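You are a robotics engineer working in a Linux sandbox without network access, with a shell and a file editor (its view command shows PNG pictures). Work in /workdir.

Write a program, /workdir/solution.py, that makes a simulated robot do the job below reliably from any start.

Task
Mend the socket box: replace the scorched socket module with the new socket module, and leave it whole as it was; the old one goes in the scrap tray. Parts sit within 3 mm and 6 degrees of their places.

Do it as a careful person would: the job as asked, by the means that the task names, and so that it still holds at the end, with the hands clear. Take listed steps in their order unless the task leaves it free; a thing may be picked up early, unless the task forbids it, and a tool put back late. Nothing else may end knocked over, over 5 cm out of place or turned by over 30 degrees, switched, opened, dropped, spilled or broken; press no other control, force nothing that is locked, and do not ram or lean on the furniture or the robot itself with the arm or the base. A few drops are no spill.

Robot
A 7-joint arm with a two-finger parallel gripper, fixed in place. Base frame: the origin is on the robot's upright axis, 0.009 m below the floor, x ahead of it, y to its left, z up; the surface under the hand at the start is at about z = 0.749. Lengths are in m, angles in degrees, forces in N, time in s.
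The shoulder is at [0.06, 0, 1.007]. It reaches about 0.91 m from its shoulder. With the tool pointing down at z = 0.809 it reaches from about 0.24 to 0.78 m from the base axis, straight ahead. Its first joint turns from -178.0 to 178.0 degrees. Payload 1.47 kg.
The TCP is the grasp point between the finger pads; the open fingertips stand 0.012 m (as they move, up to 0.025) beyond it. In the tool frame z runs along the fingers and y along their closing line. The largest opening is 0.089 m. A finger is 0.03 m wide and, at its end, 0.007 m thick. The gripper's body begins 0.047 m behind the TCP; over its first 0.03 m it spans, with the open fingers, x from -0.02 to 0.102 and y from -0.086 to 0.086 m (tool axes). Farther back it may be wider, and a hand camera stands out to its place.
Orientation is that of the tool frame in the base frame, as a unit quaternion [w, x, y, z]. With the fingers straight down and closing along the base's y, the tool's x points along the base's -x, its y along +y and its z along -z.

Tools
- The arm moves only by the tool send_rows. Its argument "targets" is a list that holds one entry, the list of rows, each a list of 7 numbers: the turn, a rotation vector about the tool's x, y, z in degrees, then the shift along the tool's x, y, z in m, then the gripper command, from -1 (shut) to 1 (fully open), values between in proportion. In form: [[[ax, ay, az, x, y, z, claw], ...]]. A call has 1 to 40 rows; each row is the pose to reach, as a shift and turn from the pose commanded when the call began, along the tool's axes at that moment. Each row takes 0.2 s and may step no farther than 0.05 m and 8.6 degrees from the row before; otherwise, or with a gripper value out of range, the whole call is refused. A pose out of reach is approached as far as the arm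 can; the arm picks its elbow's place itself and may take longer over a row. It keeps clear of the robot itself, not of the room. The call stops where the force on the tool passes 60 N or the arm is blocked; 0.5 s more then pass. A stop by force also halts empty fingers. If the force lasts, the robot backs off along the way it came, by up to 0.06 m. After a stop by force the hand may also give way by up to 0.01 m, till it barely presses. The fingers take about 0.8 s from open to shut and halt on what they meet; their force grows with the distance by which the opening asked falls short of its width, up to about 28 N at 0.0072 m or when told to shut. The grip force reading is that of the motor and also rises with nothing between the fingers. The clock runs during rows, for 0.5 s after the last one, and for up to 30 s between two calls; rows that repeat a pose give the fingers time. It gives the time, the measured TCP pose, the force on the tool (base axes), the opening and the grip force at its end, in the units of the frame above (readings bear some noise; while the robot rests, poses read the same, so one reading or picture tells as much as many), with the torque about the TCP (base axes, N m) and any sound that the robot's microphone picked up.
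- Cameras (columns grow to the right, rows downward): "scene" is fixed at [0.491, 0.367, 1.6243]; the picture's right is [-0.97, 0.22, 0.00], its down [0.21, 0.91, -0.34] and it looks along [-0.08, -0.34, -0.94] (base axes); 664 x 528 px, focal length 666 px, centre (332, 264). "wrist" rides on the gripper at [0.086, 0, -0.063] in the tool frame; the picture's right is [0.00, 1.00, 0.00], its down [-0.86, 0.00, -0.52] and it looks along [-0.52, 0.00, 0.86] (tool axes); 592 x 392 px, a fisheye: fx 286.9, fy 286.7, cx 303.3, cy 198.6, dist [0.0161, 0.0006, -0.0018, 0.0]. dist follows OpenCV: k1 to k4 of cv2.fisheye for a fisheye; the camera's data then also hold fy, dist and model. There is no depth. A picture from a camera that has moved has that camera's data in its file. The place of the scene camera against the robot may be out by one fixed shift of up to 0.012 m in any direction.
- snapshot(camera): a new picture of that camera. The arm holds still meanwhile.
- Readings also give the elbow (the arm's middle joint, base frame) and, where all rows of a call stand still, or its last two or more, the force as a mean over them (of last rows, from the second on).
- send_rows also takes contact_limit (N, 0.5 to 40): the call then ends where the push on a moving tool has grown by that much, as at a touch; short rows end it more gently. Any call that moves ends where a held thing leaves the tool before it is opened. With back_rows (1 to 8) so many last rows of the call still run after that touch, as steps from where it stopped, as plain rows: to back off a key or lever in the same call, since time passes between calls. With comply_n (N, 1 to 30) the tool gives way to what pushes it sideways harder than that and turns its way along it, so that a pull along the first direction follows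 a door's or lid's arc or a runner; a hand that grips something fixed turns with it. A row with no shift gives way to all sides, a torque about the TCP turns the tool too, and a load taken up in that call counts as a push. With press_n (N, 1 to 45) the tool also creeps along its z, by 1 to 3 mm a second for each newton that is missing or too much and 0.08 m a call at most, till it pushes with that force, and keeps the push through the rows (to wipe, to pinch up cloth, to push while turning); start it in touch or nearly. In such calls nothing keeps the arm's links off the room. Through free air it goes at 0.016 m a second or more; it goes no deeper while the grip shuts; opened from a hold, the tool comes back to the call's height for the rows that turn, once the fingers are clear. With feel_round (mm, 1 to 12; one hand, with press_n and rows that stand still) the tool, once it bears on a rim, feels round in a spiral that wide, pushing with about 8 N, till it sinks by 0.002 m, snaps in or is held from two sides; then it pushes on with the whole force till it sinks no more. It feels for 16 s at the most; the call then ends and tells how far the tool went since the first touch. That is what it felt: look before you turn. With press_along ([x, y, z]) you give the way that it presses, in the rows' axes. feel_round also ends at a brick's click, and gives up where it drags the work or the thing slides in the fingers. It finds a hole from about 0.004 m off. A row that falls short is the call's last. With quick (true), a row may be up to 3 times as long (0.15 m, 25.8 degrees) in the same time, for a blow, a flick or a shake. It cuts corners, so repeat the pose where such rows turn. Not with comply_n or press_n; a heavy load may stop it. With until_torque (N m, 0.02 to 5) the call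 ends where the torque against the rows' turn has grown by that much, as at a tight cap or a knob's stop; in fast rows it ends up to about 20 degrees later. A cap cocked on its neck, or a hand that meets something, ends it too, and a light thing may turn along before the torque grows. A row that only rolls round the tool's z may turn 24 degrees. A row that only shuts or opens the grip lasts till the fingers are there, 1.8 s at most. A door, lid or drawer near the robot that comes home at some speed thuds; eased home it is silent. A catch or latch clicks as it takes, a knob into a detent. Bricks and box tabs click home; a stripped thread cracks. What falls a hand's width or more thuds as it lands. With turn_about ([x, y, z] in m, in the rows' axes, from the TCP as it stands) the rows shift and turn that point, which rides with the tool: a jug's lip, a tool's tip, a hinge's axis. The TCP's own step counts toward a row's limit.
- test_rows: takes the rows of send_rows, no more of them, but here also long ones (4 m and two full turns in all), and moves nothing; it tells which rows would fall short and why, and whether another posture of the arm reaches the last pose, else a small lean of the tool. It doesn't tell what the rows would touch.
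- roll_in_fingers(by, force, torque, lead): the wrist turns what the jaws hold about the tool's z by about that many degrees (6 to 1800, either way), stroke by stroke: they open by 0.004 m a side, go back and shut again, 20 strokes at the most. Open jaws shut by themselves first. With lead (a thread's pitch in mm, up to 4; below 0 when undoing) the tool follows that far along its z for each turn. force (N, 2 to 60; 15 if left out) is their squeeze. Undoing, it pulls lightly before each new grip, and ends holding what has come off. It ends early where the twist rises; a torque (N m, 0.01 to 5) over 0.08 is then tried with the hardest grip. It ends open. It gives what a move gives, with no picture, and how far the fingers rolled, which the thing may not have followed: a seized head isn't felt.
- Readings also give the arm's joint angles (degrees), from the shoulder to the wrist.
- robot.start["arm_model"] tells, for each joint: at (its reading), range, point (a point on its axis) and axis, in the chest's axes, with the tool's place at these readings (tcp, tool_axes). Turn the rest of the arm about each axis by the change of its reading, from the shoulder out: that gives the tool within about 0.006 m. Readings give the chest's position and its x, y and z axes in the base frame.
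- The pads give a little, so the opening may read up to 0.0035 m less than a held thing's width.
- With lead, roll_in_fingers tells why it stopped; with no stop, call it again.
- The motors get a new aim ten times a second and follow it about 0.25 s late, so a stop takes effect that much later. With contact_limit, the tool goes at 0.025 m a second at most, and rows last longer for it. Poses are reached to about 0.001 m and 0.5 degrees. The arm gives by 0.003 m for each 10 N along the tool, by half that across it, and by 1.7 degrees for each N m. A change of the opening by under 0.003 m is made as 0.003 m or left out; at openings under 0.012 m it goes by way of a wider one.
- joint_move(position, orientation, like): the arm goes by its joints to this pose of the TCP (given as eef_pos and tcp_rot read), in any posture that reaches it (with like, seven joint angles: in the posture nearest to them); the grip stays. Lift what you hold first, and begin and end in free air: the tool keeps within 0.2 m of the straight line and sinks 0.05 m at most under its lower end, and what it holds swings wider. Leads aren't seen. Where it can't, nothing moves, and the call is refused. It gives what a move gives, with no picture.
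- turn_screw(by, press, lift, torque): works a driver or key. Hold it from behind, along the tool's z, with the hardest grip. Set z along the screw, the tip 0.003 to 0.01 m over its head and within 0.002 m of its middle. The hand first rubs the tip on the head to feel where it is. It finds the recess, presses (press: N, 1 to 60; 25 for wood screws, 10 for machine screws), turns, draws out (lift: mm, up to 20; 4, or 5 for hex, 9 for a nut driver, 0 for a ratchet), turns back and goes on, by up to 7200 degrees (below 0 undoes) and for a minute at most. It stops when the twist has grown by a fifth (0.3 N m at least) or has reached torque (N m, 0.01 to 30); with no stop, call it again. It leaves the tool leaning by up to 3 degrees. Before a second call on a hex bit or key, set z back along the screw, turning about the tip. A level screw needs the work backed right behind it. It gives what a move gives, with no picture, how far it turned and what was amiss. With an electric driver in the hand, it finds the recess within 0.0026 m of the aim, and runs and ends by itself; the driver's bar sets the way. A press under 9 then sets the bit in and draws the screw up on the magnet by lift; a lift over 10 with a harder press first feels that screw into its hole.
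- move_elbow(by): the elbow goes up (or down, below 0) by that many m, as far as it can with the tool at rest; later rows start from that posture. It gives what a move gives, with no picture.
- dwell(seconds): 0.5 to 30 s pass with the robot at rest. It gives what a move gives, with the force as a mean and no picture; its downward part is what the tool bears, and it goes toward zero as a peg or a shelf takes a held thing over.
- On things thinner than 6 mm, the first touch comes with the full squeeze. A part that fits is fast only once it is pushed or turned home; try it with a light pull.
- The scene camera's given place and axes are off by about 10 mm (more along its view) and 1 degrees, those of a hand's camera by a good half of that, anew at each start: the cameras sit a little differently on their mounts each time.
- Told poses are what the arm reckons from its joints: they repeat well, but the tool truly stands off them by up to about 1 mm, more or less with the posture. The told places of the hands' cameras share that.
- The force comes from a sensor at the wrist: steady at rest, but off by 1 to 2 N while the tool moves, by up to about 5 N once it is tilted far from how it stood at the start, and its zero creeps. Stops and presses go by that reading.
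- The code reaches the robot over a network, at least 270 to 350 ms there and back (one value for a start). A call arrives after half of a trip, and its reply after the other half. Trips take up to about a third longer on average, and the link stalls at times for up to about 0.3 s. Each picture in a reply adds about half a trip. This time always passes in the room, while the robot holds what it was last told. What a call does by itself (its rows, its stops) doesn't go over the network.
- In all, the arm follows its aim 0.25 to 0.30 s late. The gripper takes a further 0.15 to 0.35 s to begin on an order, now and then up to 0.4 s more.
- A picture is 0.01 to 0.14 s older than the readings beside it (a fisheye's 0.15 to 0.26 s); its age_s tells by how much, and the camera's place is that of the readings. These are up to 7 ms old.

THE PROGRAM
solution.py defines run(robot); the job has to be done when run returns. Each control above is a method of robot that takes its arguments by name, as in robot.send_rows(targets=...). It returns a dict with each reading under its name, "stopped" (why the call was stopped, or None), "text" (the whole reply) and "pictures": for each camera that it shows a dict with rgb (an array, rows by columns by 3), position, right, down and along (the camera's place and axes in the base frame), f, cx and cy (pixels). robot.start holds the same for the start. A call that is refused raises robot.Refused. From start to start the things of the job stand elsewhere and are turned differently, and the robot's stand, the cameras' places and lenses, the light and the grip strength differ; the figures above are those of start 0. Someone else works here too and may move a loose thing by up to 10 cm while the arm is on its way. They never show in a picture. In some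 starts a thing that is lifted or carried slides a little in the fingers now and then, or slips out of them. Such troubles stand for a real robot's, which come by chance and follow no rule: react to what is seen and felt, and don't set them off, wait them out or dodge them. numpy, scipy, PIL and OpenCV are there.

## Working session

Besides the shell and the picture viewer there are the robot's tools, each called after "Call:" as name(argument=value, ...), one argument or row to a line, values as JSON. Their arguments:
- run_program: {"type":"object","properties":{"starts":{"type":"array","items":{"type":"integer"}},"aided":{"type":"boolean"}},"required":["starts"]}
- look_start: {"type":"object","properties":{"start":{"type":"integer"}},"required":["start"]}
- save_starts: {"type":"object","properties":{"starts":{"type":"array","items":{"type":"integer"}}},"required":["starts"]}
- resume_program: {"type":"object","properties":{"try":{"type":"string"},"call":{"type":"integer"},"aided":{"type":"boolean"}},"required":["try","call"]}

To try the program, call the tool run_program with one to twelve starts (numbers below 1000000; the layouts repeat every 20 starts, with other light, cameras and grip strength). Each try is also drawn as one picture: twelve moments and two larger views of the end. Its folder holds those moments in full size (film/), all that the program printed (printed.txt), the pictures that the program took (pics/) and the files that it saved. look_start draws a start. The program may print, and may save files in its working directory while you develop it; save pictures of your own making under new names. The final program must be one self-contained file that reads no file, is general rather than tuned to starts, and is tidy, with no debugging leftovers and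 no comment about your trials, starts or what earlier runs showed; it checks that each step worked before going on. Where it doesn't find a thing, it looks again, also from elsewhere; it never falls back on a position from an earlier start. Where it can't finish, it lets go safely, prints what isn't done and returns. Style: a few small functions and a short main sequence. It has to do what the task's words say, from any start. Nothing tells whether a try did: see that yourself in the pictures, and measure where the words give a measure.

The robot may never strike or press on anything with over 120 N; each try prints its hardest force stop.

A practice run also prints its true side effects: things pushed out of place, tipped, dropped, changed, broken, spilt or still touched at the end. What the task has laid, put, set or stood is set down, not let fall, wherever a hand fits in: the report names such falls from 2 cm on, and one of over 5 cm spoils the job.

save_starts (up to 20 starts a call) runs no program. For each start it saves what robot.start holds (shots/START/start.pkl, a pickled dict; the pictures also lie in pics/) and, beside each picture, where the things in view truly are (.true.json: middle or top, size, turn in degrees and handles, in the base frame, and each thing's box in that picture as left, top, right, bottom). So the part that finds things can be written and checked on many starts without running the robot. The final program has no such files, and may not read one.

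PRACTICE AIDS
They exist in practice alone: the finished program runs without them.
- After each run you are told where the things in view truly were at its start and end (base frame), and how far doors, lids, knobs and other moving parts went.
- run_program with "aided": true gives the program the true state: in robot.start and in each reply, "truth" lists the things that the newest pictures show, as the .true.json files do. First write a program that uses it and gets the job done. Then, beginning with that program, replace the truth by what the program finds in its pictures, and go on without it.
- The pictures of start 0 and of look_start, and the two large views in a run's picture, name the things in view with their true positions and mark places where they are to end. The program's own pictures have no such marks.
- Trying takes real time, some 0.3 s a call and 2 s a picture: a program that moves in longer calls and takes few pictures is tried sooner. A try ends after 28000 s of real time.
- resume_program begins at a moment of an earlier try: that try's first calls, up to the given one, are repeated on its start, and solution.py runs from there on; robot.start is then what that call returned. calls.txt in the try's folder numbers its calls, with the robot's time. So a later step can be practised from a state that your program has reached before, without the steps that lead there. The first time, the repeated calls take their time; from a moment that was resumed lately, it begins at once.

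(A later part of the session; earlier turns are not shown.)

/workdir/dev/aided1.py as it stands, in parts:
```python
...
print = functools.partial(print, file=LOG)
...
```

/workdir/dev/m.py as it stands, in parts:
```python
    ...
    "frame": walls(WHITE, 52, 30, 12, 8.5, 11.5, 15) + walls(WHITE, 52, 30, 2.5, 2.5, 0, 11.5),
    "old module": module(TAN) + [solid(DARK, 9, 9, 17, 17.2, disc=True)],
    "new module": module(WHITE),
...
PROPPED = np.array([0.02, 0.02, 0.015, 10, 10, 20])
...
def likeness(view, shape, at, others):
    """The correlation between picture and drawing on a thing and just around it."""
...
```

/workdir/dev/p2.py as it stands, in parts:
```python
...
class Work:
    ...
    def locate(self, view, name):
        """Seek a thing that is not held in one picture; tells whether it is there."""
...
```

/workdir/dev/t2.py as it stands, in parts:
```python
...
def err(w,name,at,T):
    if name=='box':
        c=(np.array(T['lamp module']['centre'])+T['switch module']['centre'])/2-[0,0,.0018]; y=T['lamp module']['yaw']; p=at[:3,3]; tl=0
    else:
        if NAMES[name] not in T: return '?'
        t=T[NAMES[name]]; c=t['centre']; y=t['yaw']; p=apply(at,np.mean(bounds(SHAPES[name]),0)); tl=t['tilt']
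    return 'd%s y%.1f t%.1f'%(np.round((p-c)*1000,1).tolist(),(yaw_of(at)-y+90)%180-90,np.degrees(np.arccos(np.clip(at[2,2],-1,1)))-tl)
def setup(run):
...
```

View /workdir/v/a.png

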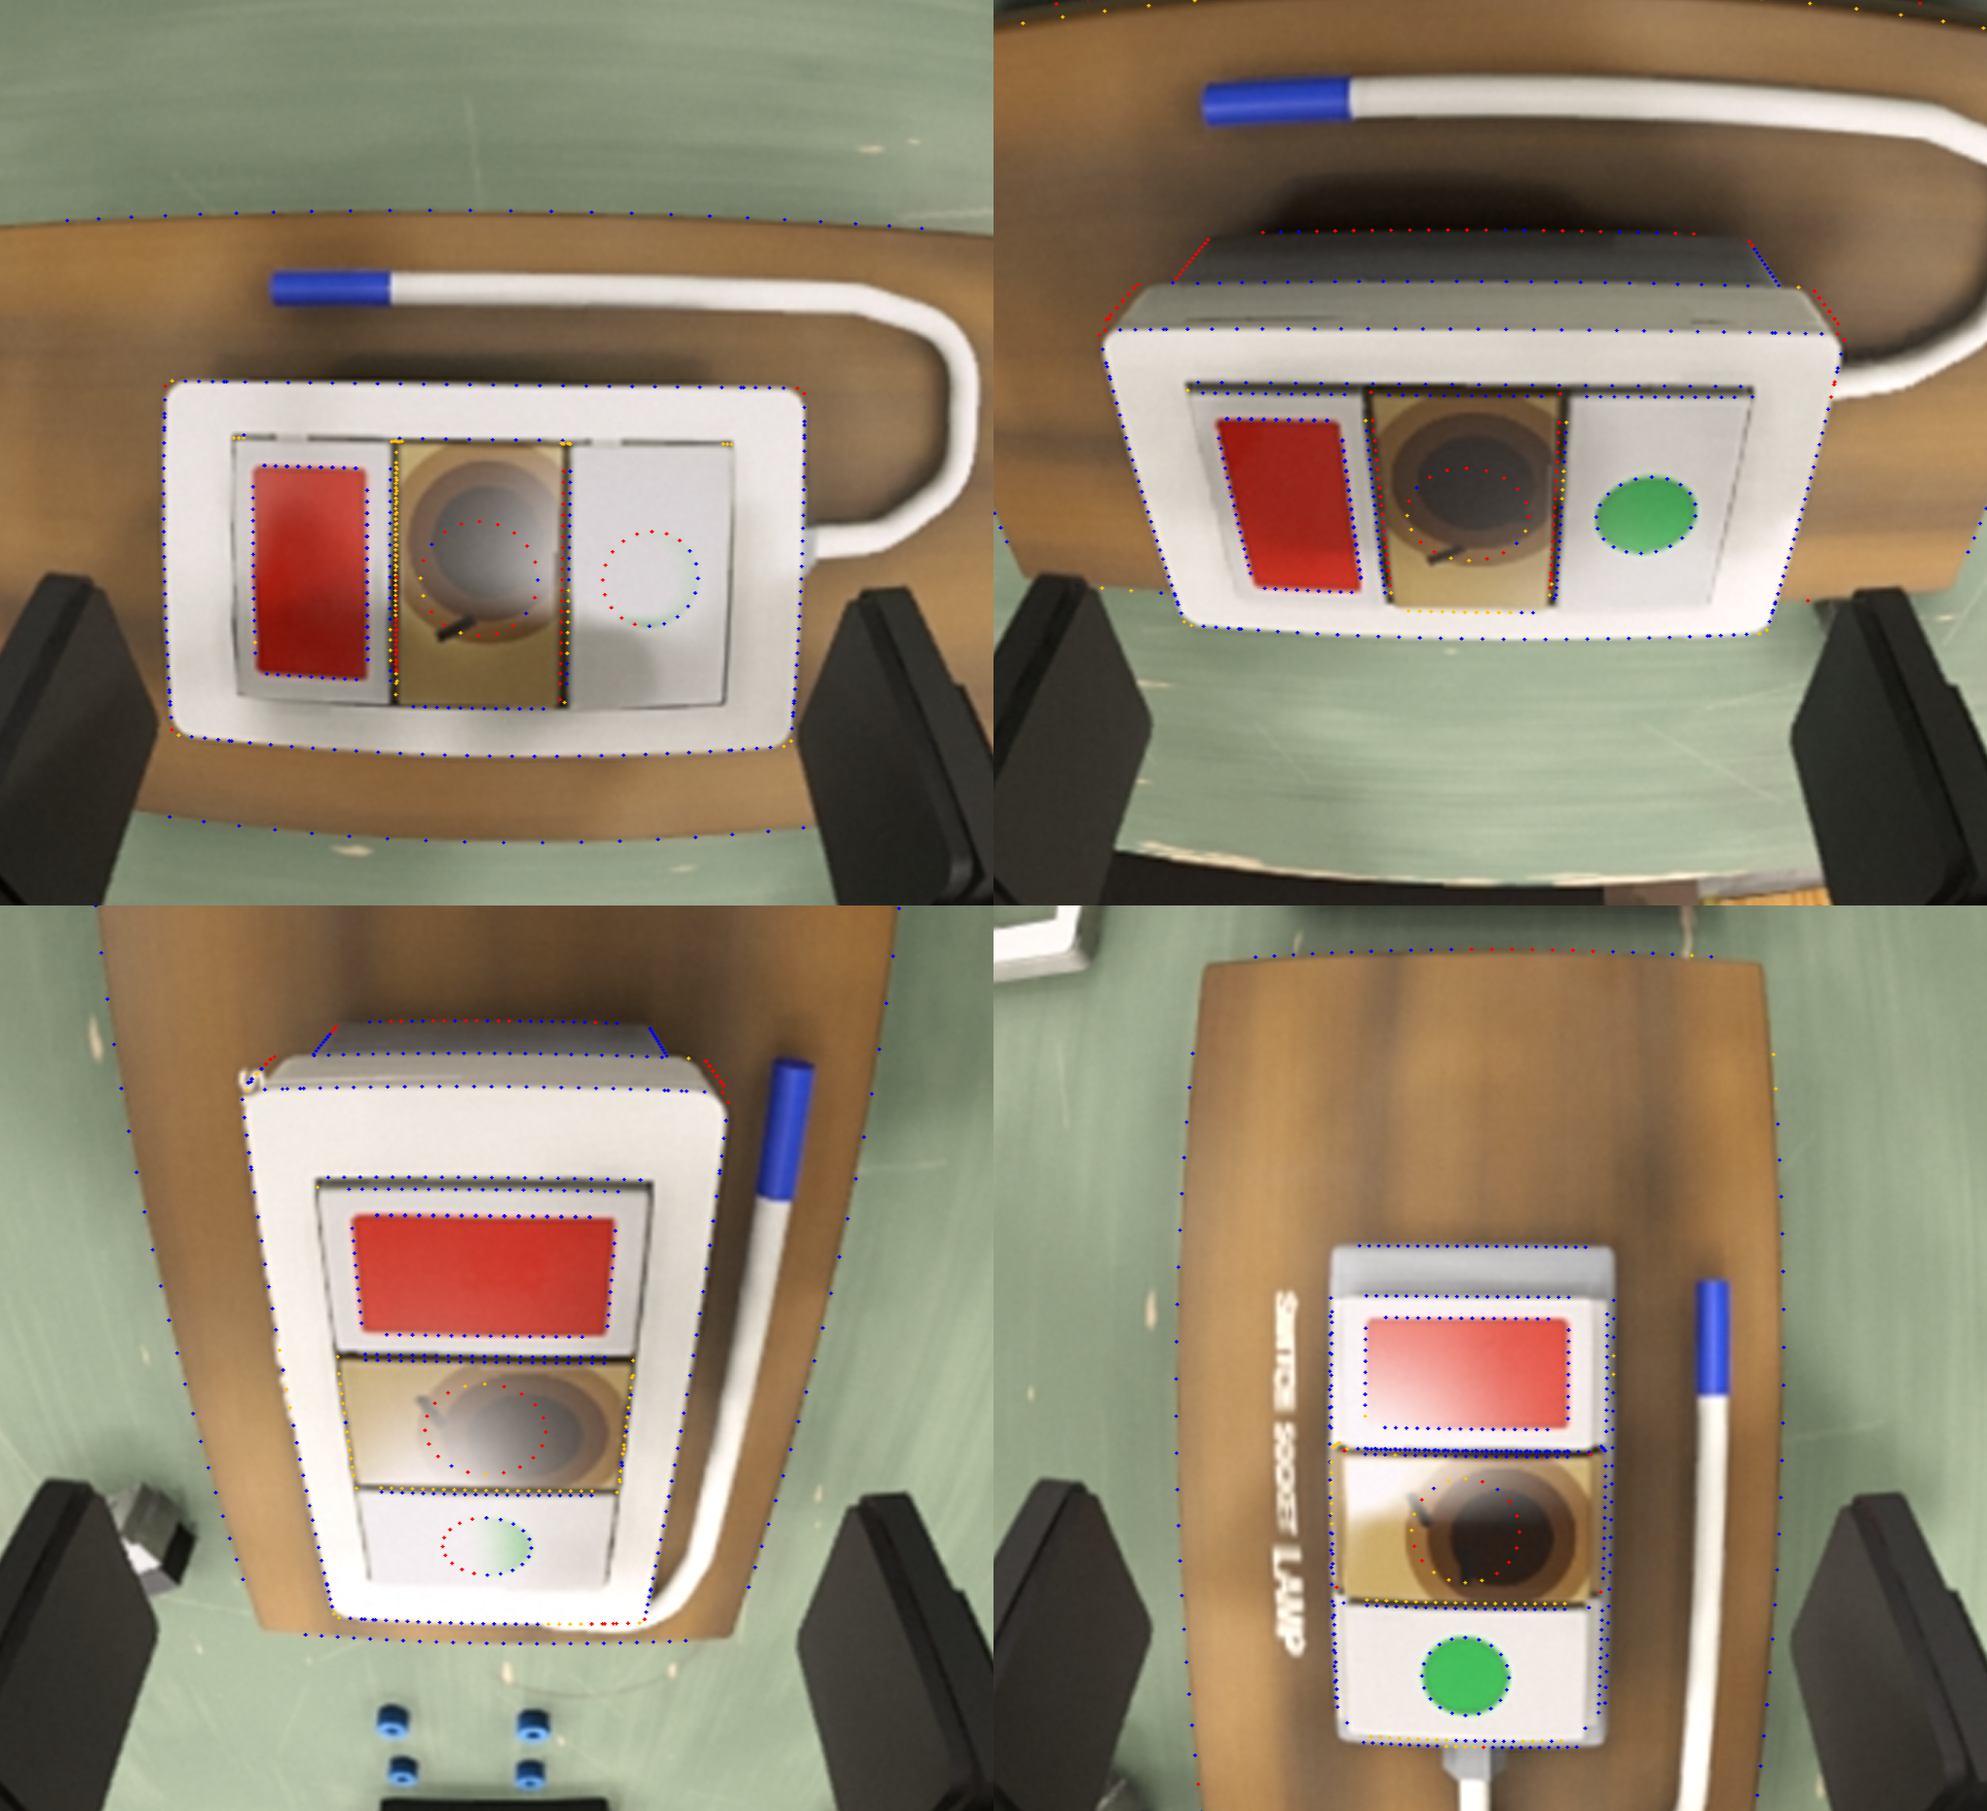

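```bash
cd /workdir && sed -i 's/solid(DARK, 9, 9, 17, 17.2, disc=True)/solid(DARK, 8.5, 8.5, 17, 17.2, 1.5, 5, disc=True)/' dev/p1.py && cat dev/p1.py dev/p2.py > dev/m.py && cat > dev/t4.py <<'E'
from t2 import *
import t2, builtins
t2.print=lambda *a:None
LOG=[]
f0=M.fit
def f1(view,shape,g,o,play):
    r=f0(view,shape,g,o,play); LOG.append((r[0]-(0.1 if play is PROPPED else 0),r[1],play is PROPPED,likeness(view,shape,r[1],o))); return r
M.fit=f1
def loc(i,name):
    if i>=len(S): return
    LOG.clear(); t=time.time(); ok=w.locate(view(i),name)
    b=max(LOG,key=lambda l:l[0]) if LOG else (0,np.eye(4),0,0)
    fp=max([l[0] for l in LOG if norm((l[1]-b[1])[:3,3])>0.02]+[0])
    alt=max([l[0] for l in LOG if norm((l[1]-b[1])[:3,3])<0.02 and l[1][:3,2]@b[1][:3,2]<0.8]+[0])
    print(run[9:],i,name[:5],'ok' if ok else 'NO','%.2f(%.2f)%s fp %.2f alt %.2f'%(b[0],b[3],'P'*b[2],fp,alt),err(w,name,b[1],S[i]['truth']),'%.0fs'%(time.time()-t))
for run in sys.argv[1:]:
    w,S,view=setup(run)
    loc(0,'tray'); loc(0,'new module')
    w.seated={'old module'}; loc(6,'frame'); loc(7,'box'); w.seated=set(); loc(10,'old module'); loc(11,'new module'); loc(12,'new module'); loc(13,'new module'); loc(14,'new module'); loc(18,'frame')
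E
export OMP_NUM_THREADS=1; (python3 dev/t4.py 013_start{0,1,2,9} > /tmp/a.txt 2>&1 &  python3 dev/t4.py 013_start{3,4,11,12} > /tmp/b.txt 2>&1; wait); cat /tmp/a.txt /tmp/b.txt | sort -s -n -k2,2
```

```text
0 0 tray ok 0.48(0.73) fp 0.12 alt 0.00 d[-0.5, 0.6, -1.2] y-0.1 t0.1 1s
0 0 new m ok 0.75(0.89) fp 0.00 alt 0.30 d[0.0, 0.0, -0.6] y0.6 t-0.1 2s
1 0 tray ok 0.47(0.67) fp 0.12 alt 0.00 d[-0.1, 0.2, -0.8] y0.5 t0.1 1s
1 0 new m ok 0.48(0.84) fp 0.33 alt 0.00 d[5.4, 231.2, 101.1] y-63.9 t-0.0 5s
2 0 tray ok 0.47(0.68) fp 0.09 alt 0.00 d[-0.5, 1.3, -1.2] y-0.0 t0.1 0s
2 0 new m ok 0.94(0.94) fp 0.59 alt 0.27 d[-0.4, 1.0, -0.3] y-1.1 t-0.1 2s
9 0 tray ok 0.42(0.62) fp 0.11 alt 0.00 d[-3.2, 1.4, -1.8] y0.5 t0.1 1s
9 0 new m ok 0.62(0.88)P fp 0.56 alt 0.00 d[20.1, -10.7, -10.8] y-0.2 t5.1 2s
3 0 tray ok 0.43(0.70) fp 0.11 alt 0.00 d[-2.9, -1.5, -1.9] y1.5 t0.1 1s
3 0 new m ok 0.68(0.84)P fp 0.22 alt 0.00 d[-3.0, -13.8, -13.7] y-2.7 t19.6 2s
4 0 tray ok 0.48(0.69) fp 0.00 alt 0.00 d[1.5, -0.3, -0.8] y0.1 t0.1 0s
4 0 new m ok 0.72(0.87) fp 0.22 alt 0.17 d[0.9, -0.1, 0.5] y0.1 t0.0 2s
11 0 tray ok 0.48(0.70) fp 0.00 alt 0.00 d[-2.2, -1.5, -1.9] y1.2 t0.1 1s
11 0 new m ok 0.42(0.87)P fp 0.32 alt 0.21 d[0.5, 6.9, -7.0] y-0.2 t-15.9 5s
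12 0 tray ok 0.44(0.67) fp 0.00 alt 0.00 d[-0.4, 0.4, -0.7] y0.6 t0.1 1s
12 0 new m ok 0.82(0.94) fp 0.42 alt 0.32 d[0.6, 1.0, -0.5] y1.5 t-0.1 2s
0 6 frame ok 0.76(0.88) fp 0.33 alt 0.20 d[-0.8, 0.7, -0.4] y-0.3 t0.1 1s
1 6 frame ok 0.77(0.91) fp 0.08 alt 0.30 d[1.5, 0.3, 0.3] y0.2 t0.0 2s
2 6 frame ok 0.82(0.91) fp 0.24 alt 0.22 d[-0.2, -0.3, -0.6] y-0.1 t0.1 2s
9 6 frame ok 0.80(0.94) fp 0.32 alt 0.20 d[-1.8, 0.6, -0.1] y0.4 t0.0 1s
3 6 frame ok 0.79(0.94) fp 0.05 alt 0.33 d[0.2, -0.1, -0.2] y0.6 t0.0 1s
4 6 frame ok 0.77(0.90) fp 0.03 alt 0.28 d[0.6, -0.4, 0.2] y-0.2 t0.1 1s
11 6 frame ok 0.77(0.92) fp 0.08 alt 0.31 d[-0.8, -0.7, 0.2] y0.7 t0.0 2s
12 6 frame ok 0.80(0.94) fp 0.06 alt 0.32 d[-0.7, -0.6, 0.8] y0.5 t0.0 1s
0 7 box ok 0.58(0.65) fp 0.00 alt 0.00 d[-0.7, 0.9, -0.1] y-0.2 t0.2 1s
1 7 box ok 0.56(0.66) fp 0.00 alt 0.00 d[1.0, 0.1, -0.2] y0.3 t0.2 1s
2 7 box ok 0.58(0.68) fp 0.00 alt 0.00 d[-0.1, 0.5, 0.4] y-0.1 t0.0 1s
9 7 box ok 0.56(0.67) fp 0.00 alt 0.00 d[0.2, 1.4, -0.5] y0.4 t0.1 1s
3 7 box ok 0.50(0.66) fp 0.00 alt 0.00 d[0.9, -0.4, 0.2] y1.1 t0.2 1s
4 7 box ok 0.56(0.63) fp 0.00 alt 0.00 d[0.1, 0.1, 1.0] y0.1 t0.1 1s
11 7 box ok 0.56(0.64) fp 0.00 alt 0.00 d[0.1, 0.1, -0.6] y0.7 t0.2 1s
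12 7 box ok 0.58(0.66) fp 0.00 alt 0.00 d[0.1, 0.0, 0.1] y0.3 t0.1 1s
0 10 old m ok 0.46(0.72) fp 0.45 alt 0.32 d[-342.4, 12.1, 4.8] y86.8 t90.0 6s
1 10 old m NO 0.31(0.69) fp 0.28 alt 0.14 d[-291.0, -194.2, -6.3] y-0.6 t90.0 5s
2 10 old m ok 0.44(0.70) fp 0.42 alt 0.13 d[-4.8, -172.2, 38.2] y2.1 t90.0 5s
9 10 old m NO 0.06(0.39)P fp 0.06 alt 0.04 d[-90.7, 109.5, 2.8] y82.4 t72.5 5s
3 10 old m NO 0.28(0.46) fp 0.17 alt 0.18 d[-330.5, 69.1, 5.3] y-81.7 t90.0 6s
4 10 old m NO 0.33(0.82)P fp 0.33 alt 0.12 d[-113.9, -5.7, 54.5] y87.2 t141.3 5s
11 10 old m NO 0.27(0.60) fp 0.24 alt 0.14 d[-298.7, -158.3, 4.4] y-22.4 t90.0 6s
12 10 old m NO 0.33(0.55) fp 0.27 alt 0.21 d[-275.6, -208.3, 4.9] y-89.2 t90.0 6s
0 11 new m ok 0.86(0.93) fp 0.00 alt 0.00 d[-0.7, 0.5, -1.3] y-0.2 t0.1 0s
1 11 new m ok 0.85(0.95) fp 0.00 alt 0.40 d[-0.5, -0.5, -0.8] y-0.1 t-0.1 2s
2 11 new m ok 0.84(0.90) fp 0.00 alt 0.00 d[-0.0, 1.6, -0.9] y-0.8 t0.0 0s
9 11 new m ok 0.66(0.85) fp 0.22 alt 0.21 d[-2.4, 3.1, -8.8] y1.2 t-0.1 1s
3 11 new m ok 0.71(0.90)P fp 0.15 alt 0.35 d[0.5, 0.7, -1.8] y1.2 t-1.5 1s
4 11 new m ok 0.85(0.94) fp 0.00 alt 0.00 d[1.1, -0.4, -0.7] y-0.6 t-0.1 0s
11 11 new m ok 0.46(0.77)P fp 0.45 alt 0.00 d[309.3, -222.6, -9.1] y13.5 t-53.8 6s
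12 11 new m ok 0.83(0.90) fp 0.00 alt 0.00 d[0.1, 0.4, -0.9] y0.0 t-0.1 0s
0 12 new m ok 0.90(0.91) fp 0.00 alt 0.00 d[-0.7, 0.6, -1.4] y-0.3 t0.2 0s
1 12 new m ok 0.68(0.93) fp 0.00 alt 0.00 d[-0.9, -0.4, -1.0] y0.0 t-0.2 0s
2 12 new m ok 0.81(0.87) fp 0.00 alt 0.00 d[0.0, 1.3, -0.6] y-0.4 t0.2 0s
9 12 new m ok 0.67(0.87) fp 0.16 alt 0.29 d[9.3, 0.5, -1.6] y-69.3 t-0.1 3s
3 12 new m ok 0.73(0.91) fp 0.00 alt 0.00 d[0.5, 0.9, -1.9] y1.7 t-1.6 0s
4 12 new m ok 0.70(0.94) fp 0.00 alt 0.00 d[0.5, 0.6, -1.2] y0.4 t-0.2 0s
11 12 new m NO 0.33(0.87)P fp 0.16 alt 0.26 d[-1.1, 3.3, -11.2] y1.7 t-7.7 5s
12 12 new m ok 0.84(0.88) fp 0.37 alt 0.23 d[1.6, -2.7, -1.9] y24.1 t-0.0 4s
0 13 new m ok 0.84(0.88) fp 0.02 alt 0.23 d[-0.5, 1.2, -1.6] y-0.3 t0.2 3s
1 13 new m ok 0.89(0.90) fp 0.17 alt 0.28 d[0.1, 0.7, -0.3] y0.4 t0.1 3s
2 13 new m ok 0.89(0.89) fp 0.00 alt 0.24 d[-0.2, 0.4, -0.5] y-0.5 t0.3 2s
9 13 new m ok 0.70(0.86)P fp 0.19 alt 0.04 d[-490.9, 181.2, 12.4] y32.3 t-35.5 3s
3 13 new m ok 0.48(0.82)P fp 0.47 alt 0.07 d[-152.7, 44.5, 9.4] y75.7 t52.2 5s
4 13 new m ok 0.89(0.90) fp 0.24 alt 0.39 d[1.2, 0.0, -0.3] y-0.4 t0.1 3s
11 13 new m ok 0.86(0.89) fp 0.43 alt 0.40 d[-0.3, -0.5, -1.1] y0.7 t0.4 2s
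12 13 new m ok 0.88(0.94) fp 0.00 alt 0.00 d[3.7, 1.7, -2.1] y-2.3 t-0.0 0s
0 14 new m ok 0.76(0.80) fp 0.29 alt 0.33 d[-1.0, -0.0, -1.3] y0.0 t0.1 1s
1 14 new m ok 0.84(0.88) fp 0.19 alt 0.30 d[0.8, -0.5, -0.7] y-0.2 t0.0 1s
2 14 new m ok 0.86(0.89) fp 0.28 alt 0.42 d[0.5, 0.7, -0.2] y0.3 t0.2 1s
3 14 new m ok 0.86(0.89) fp 0.49 alt 0.42 d[0.4, -0.4, -0.3] y1.0 t0.1 3s
4 14 new m ok 0.83(0.87) fp 0.42 alt 0.28 d[1.0, -0.9, 0.2] y-0.6 t0.0 1s
11 14 new m ok 0.86(0.89) fp 0.22 alt 0.33 d[-0.1, -0.7, -0.9] y0.5 t0.2 1s
0 18 frame ok 0.65(0.83) fp 0.00 alt 0.00 d[-1.1, 0.7, -1.2] y-0.3 t0.3 0s
1 18 frame ok 0.63(0.83) fp 0.00 alt 0.00 d[1.0, 0.2, 0.1] y0.2 t0.1 0s
2 18 frame ok 0.75(0.91) fp 0.20 alt 0.14 d[5.7, 0.6, -0.4] y3.4 t0.0 4s
3 18 frame ok 0.74(0.90) fp 0.00 alt 0.00 d[0.3, 0.5, 0.0] y0.6 t0.0 0s
4 18 frame ok 0.67(0.87) fp 0.00 alt 0.00 d[0.9, -0.1, 0.2] y-0.2 t0.1 0s
11 18 frame ok 0.67(0.87) fp 0.00 alt 0.00 d[0.1, -0.6, 0.1] y0.6 t0.2 0s
```

```bash
cd /workdir && cat > dev/pick.py <<'E'
import sys,pickle,cv2,numpy as np
# pick.py cols scale run:idx ...
cols,sc=int(sys.argv[1]),float(sys.argv[2]); ims=[]
for a in sys.argv[3:]:
    r,ii=a.split(':'); S=pickle.load(open(f'runs/{r}/shots.pkl','rb'))
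    for i in ii.split(','):
        im=cv2.resize(np.ascontiguousarray(S[int(i)]['rgb'][...,::-1]),(int(592*sc),int(392*sc)),interpolation=cv2.INTER_CUBIC)
        cv2.putText(im,f'{r}:{i}',(5,18),0,0.6,(0,255,255),1); ims.append(im)
while len(ims)%cols: ims.append(ims[0]*0)
cv2.imwrite('v/a.png',np.vstack([np.hstack(ims[i:i+cols]) for i in range(0,len(ims),cols)]))
E
python3 dev/pick.py 3 1 013_start11:0,11,12 013_start3:0,12,13 013_start1:0,10 013_start9:13
```

```text
(no output)
```

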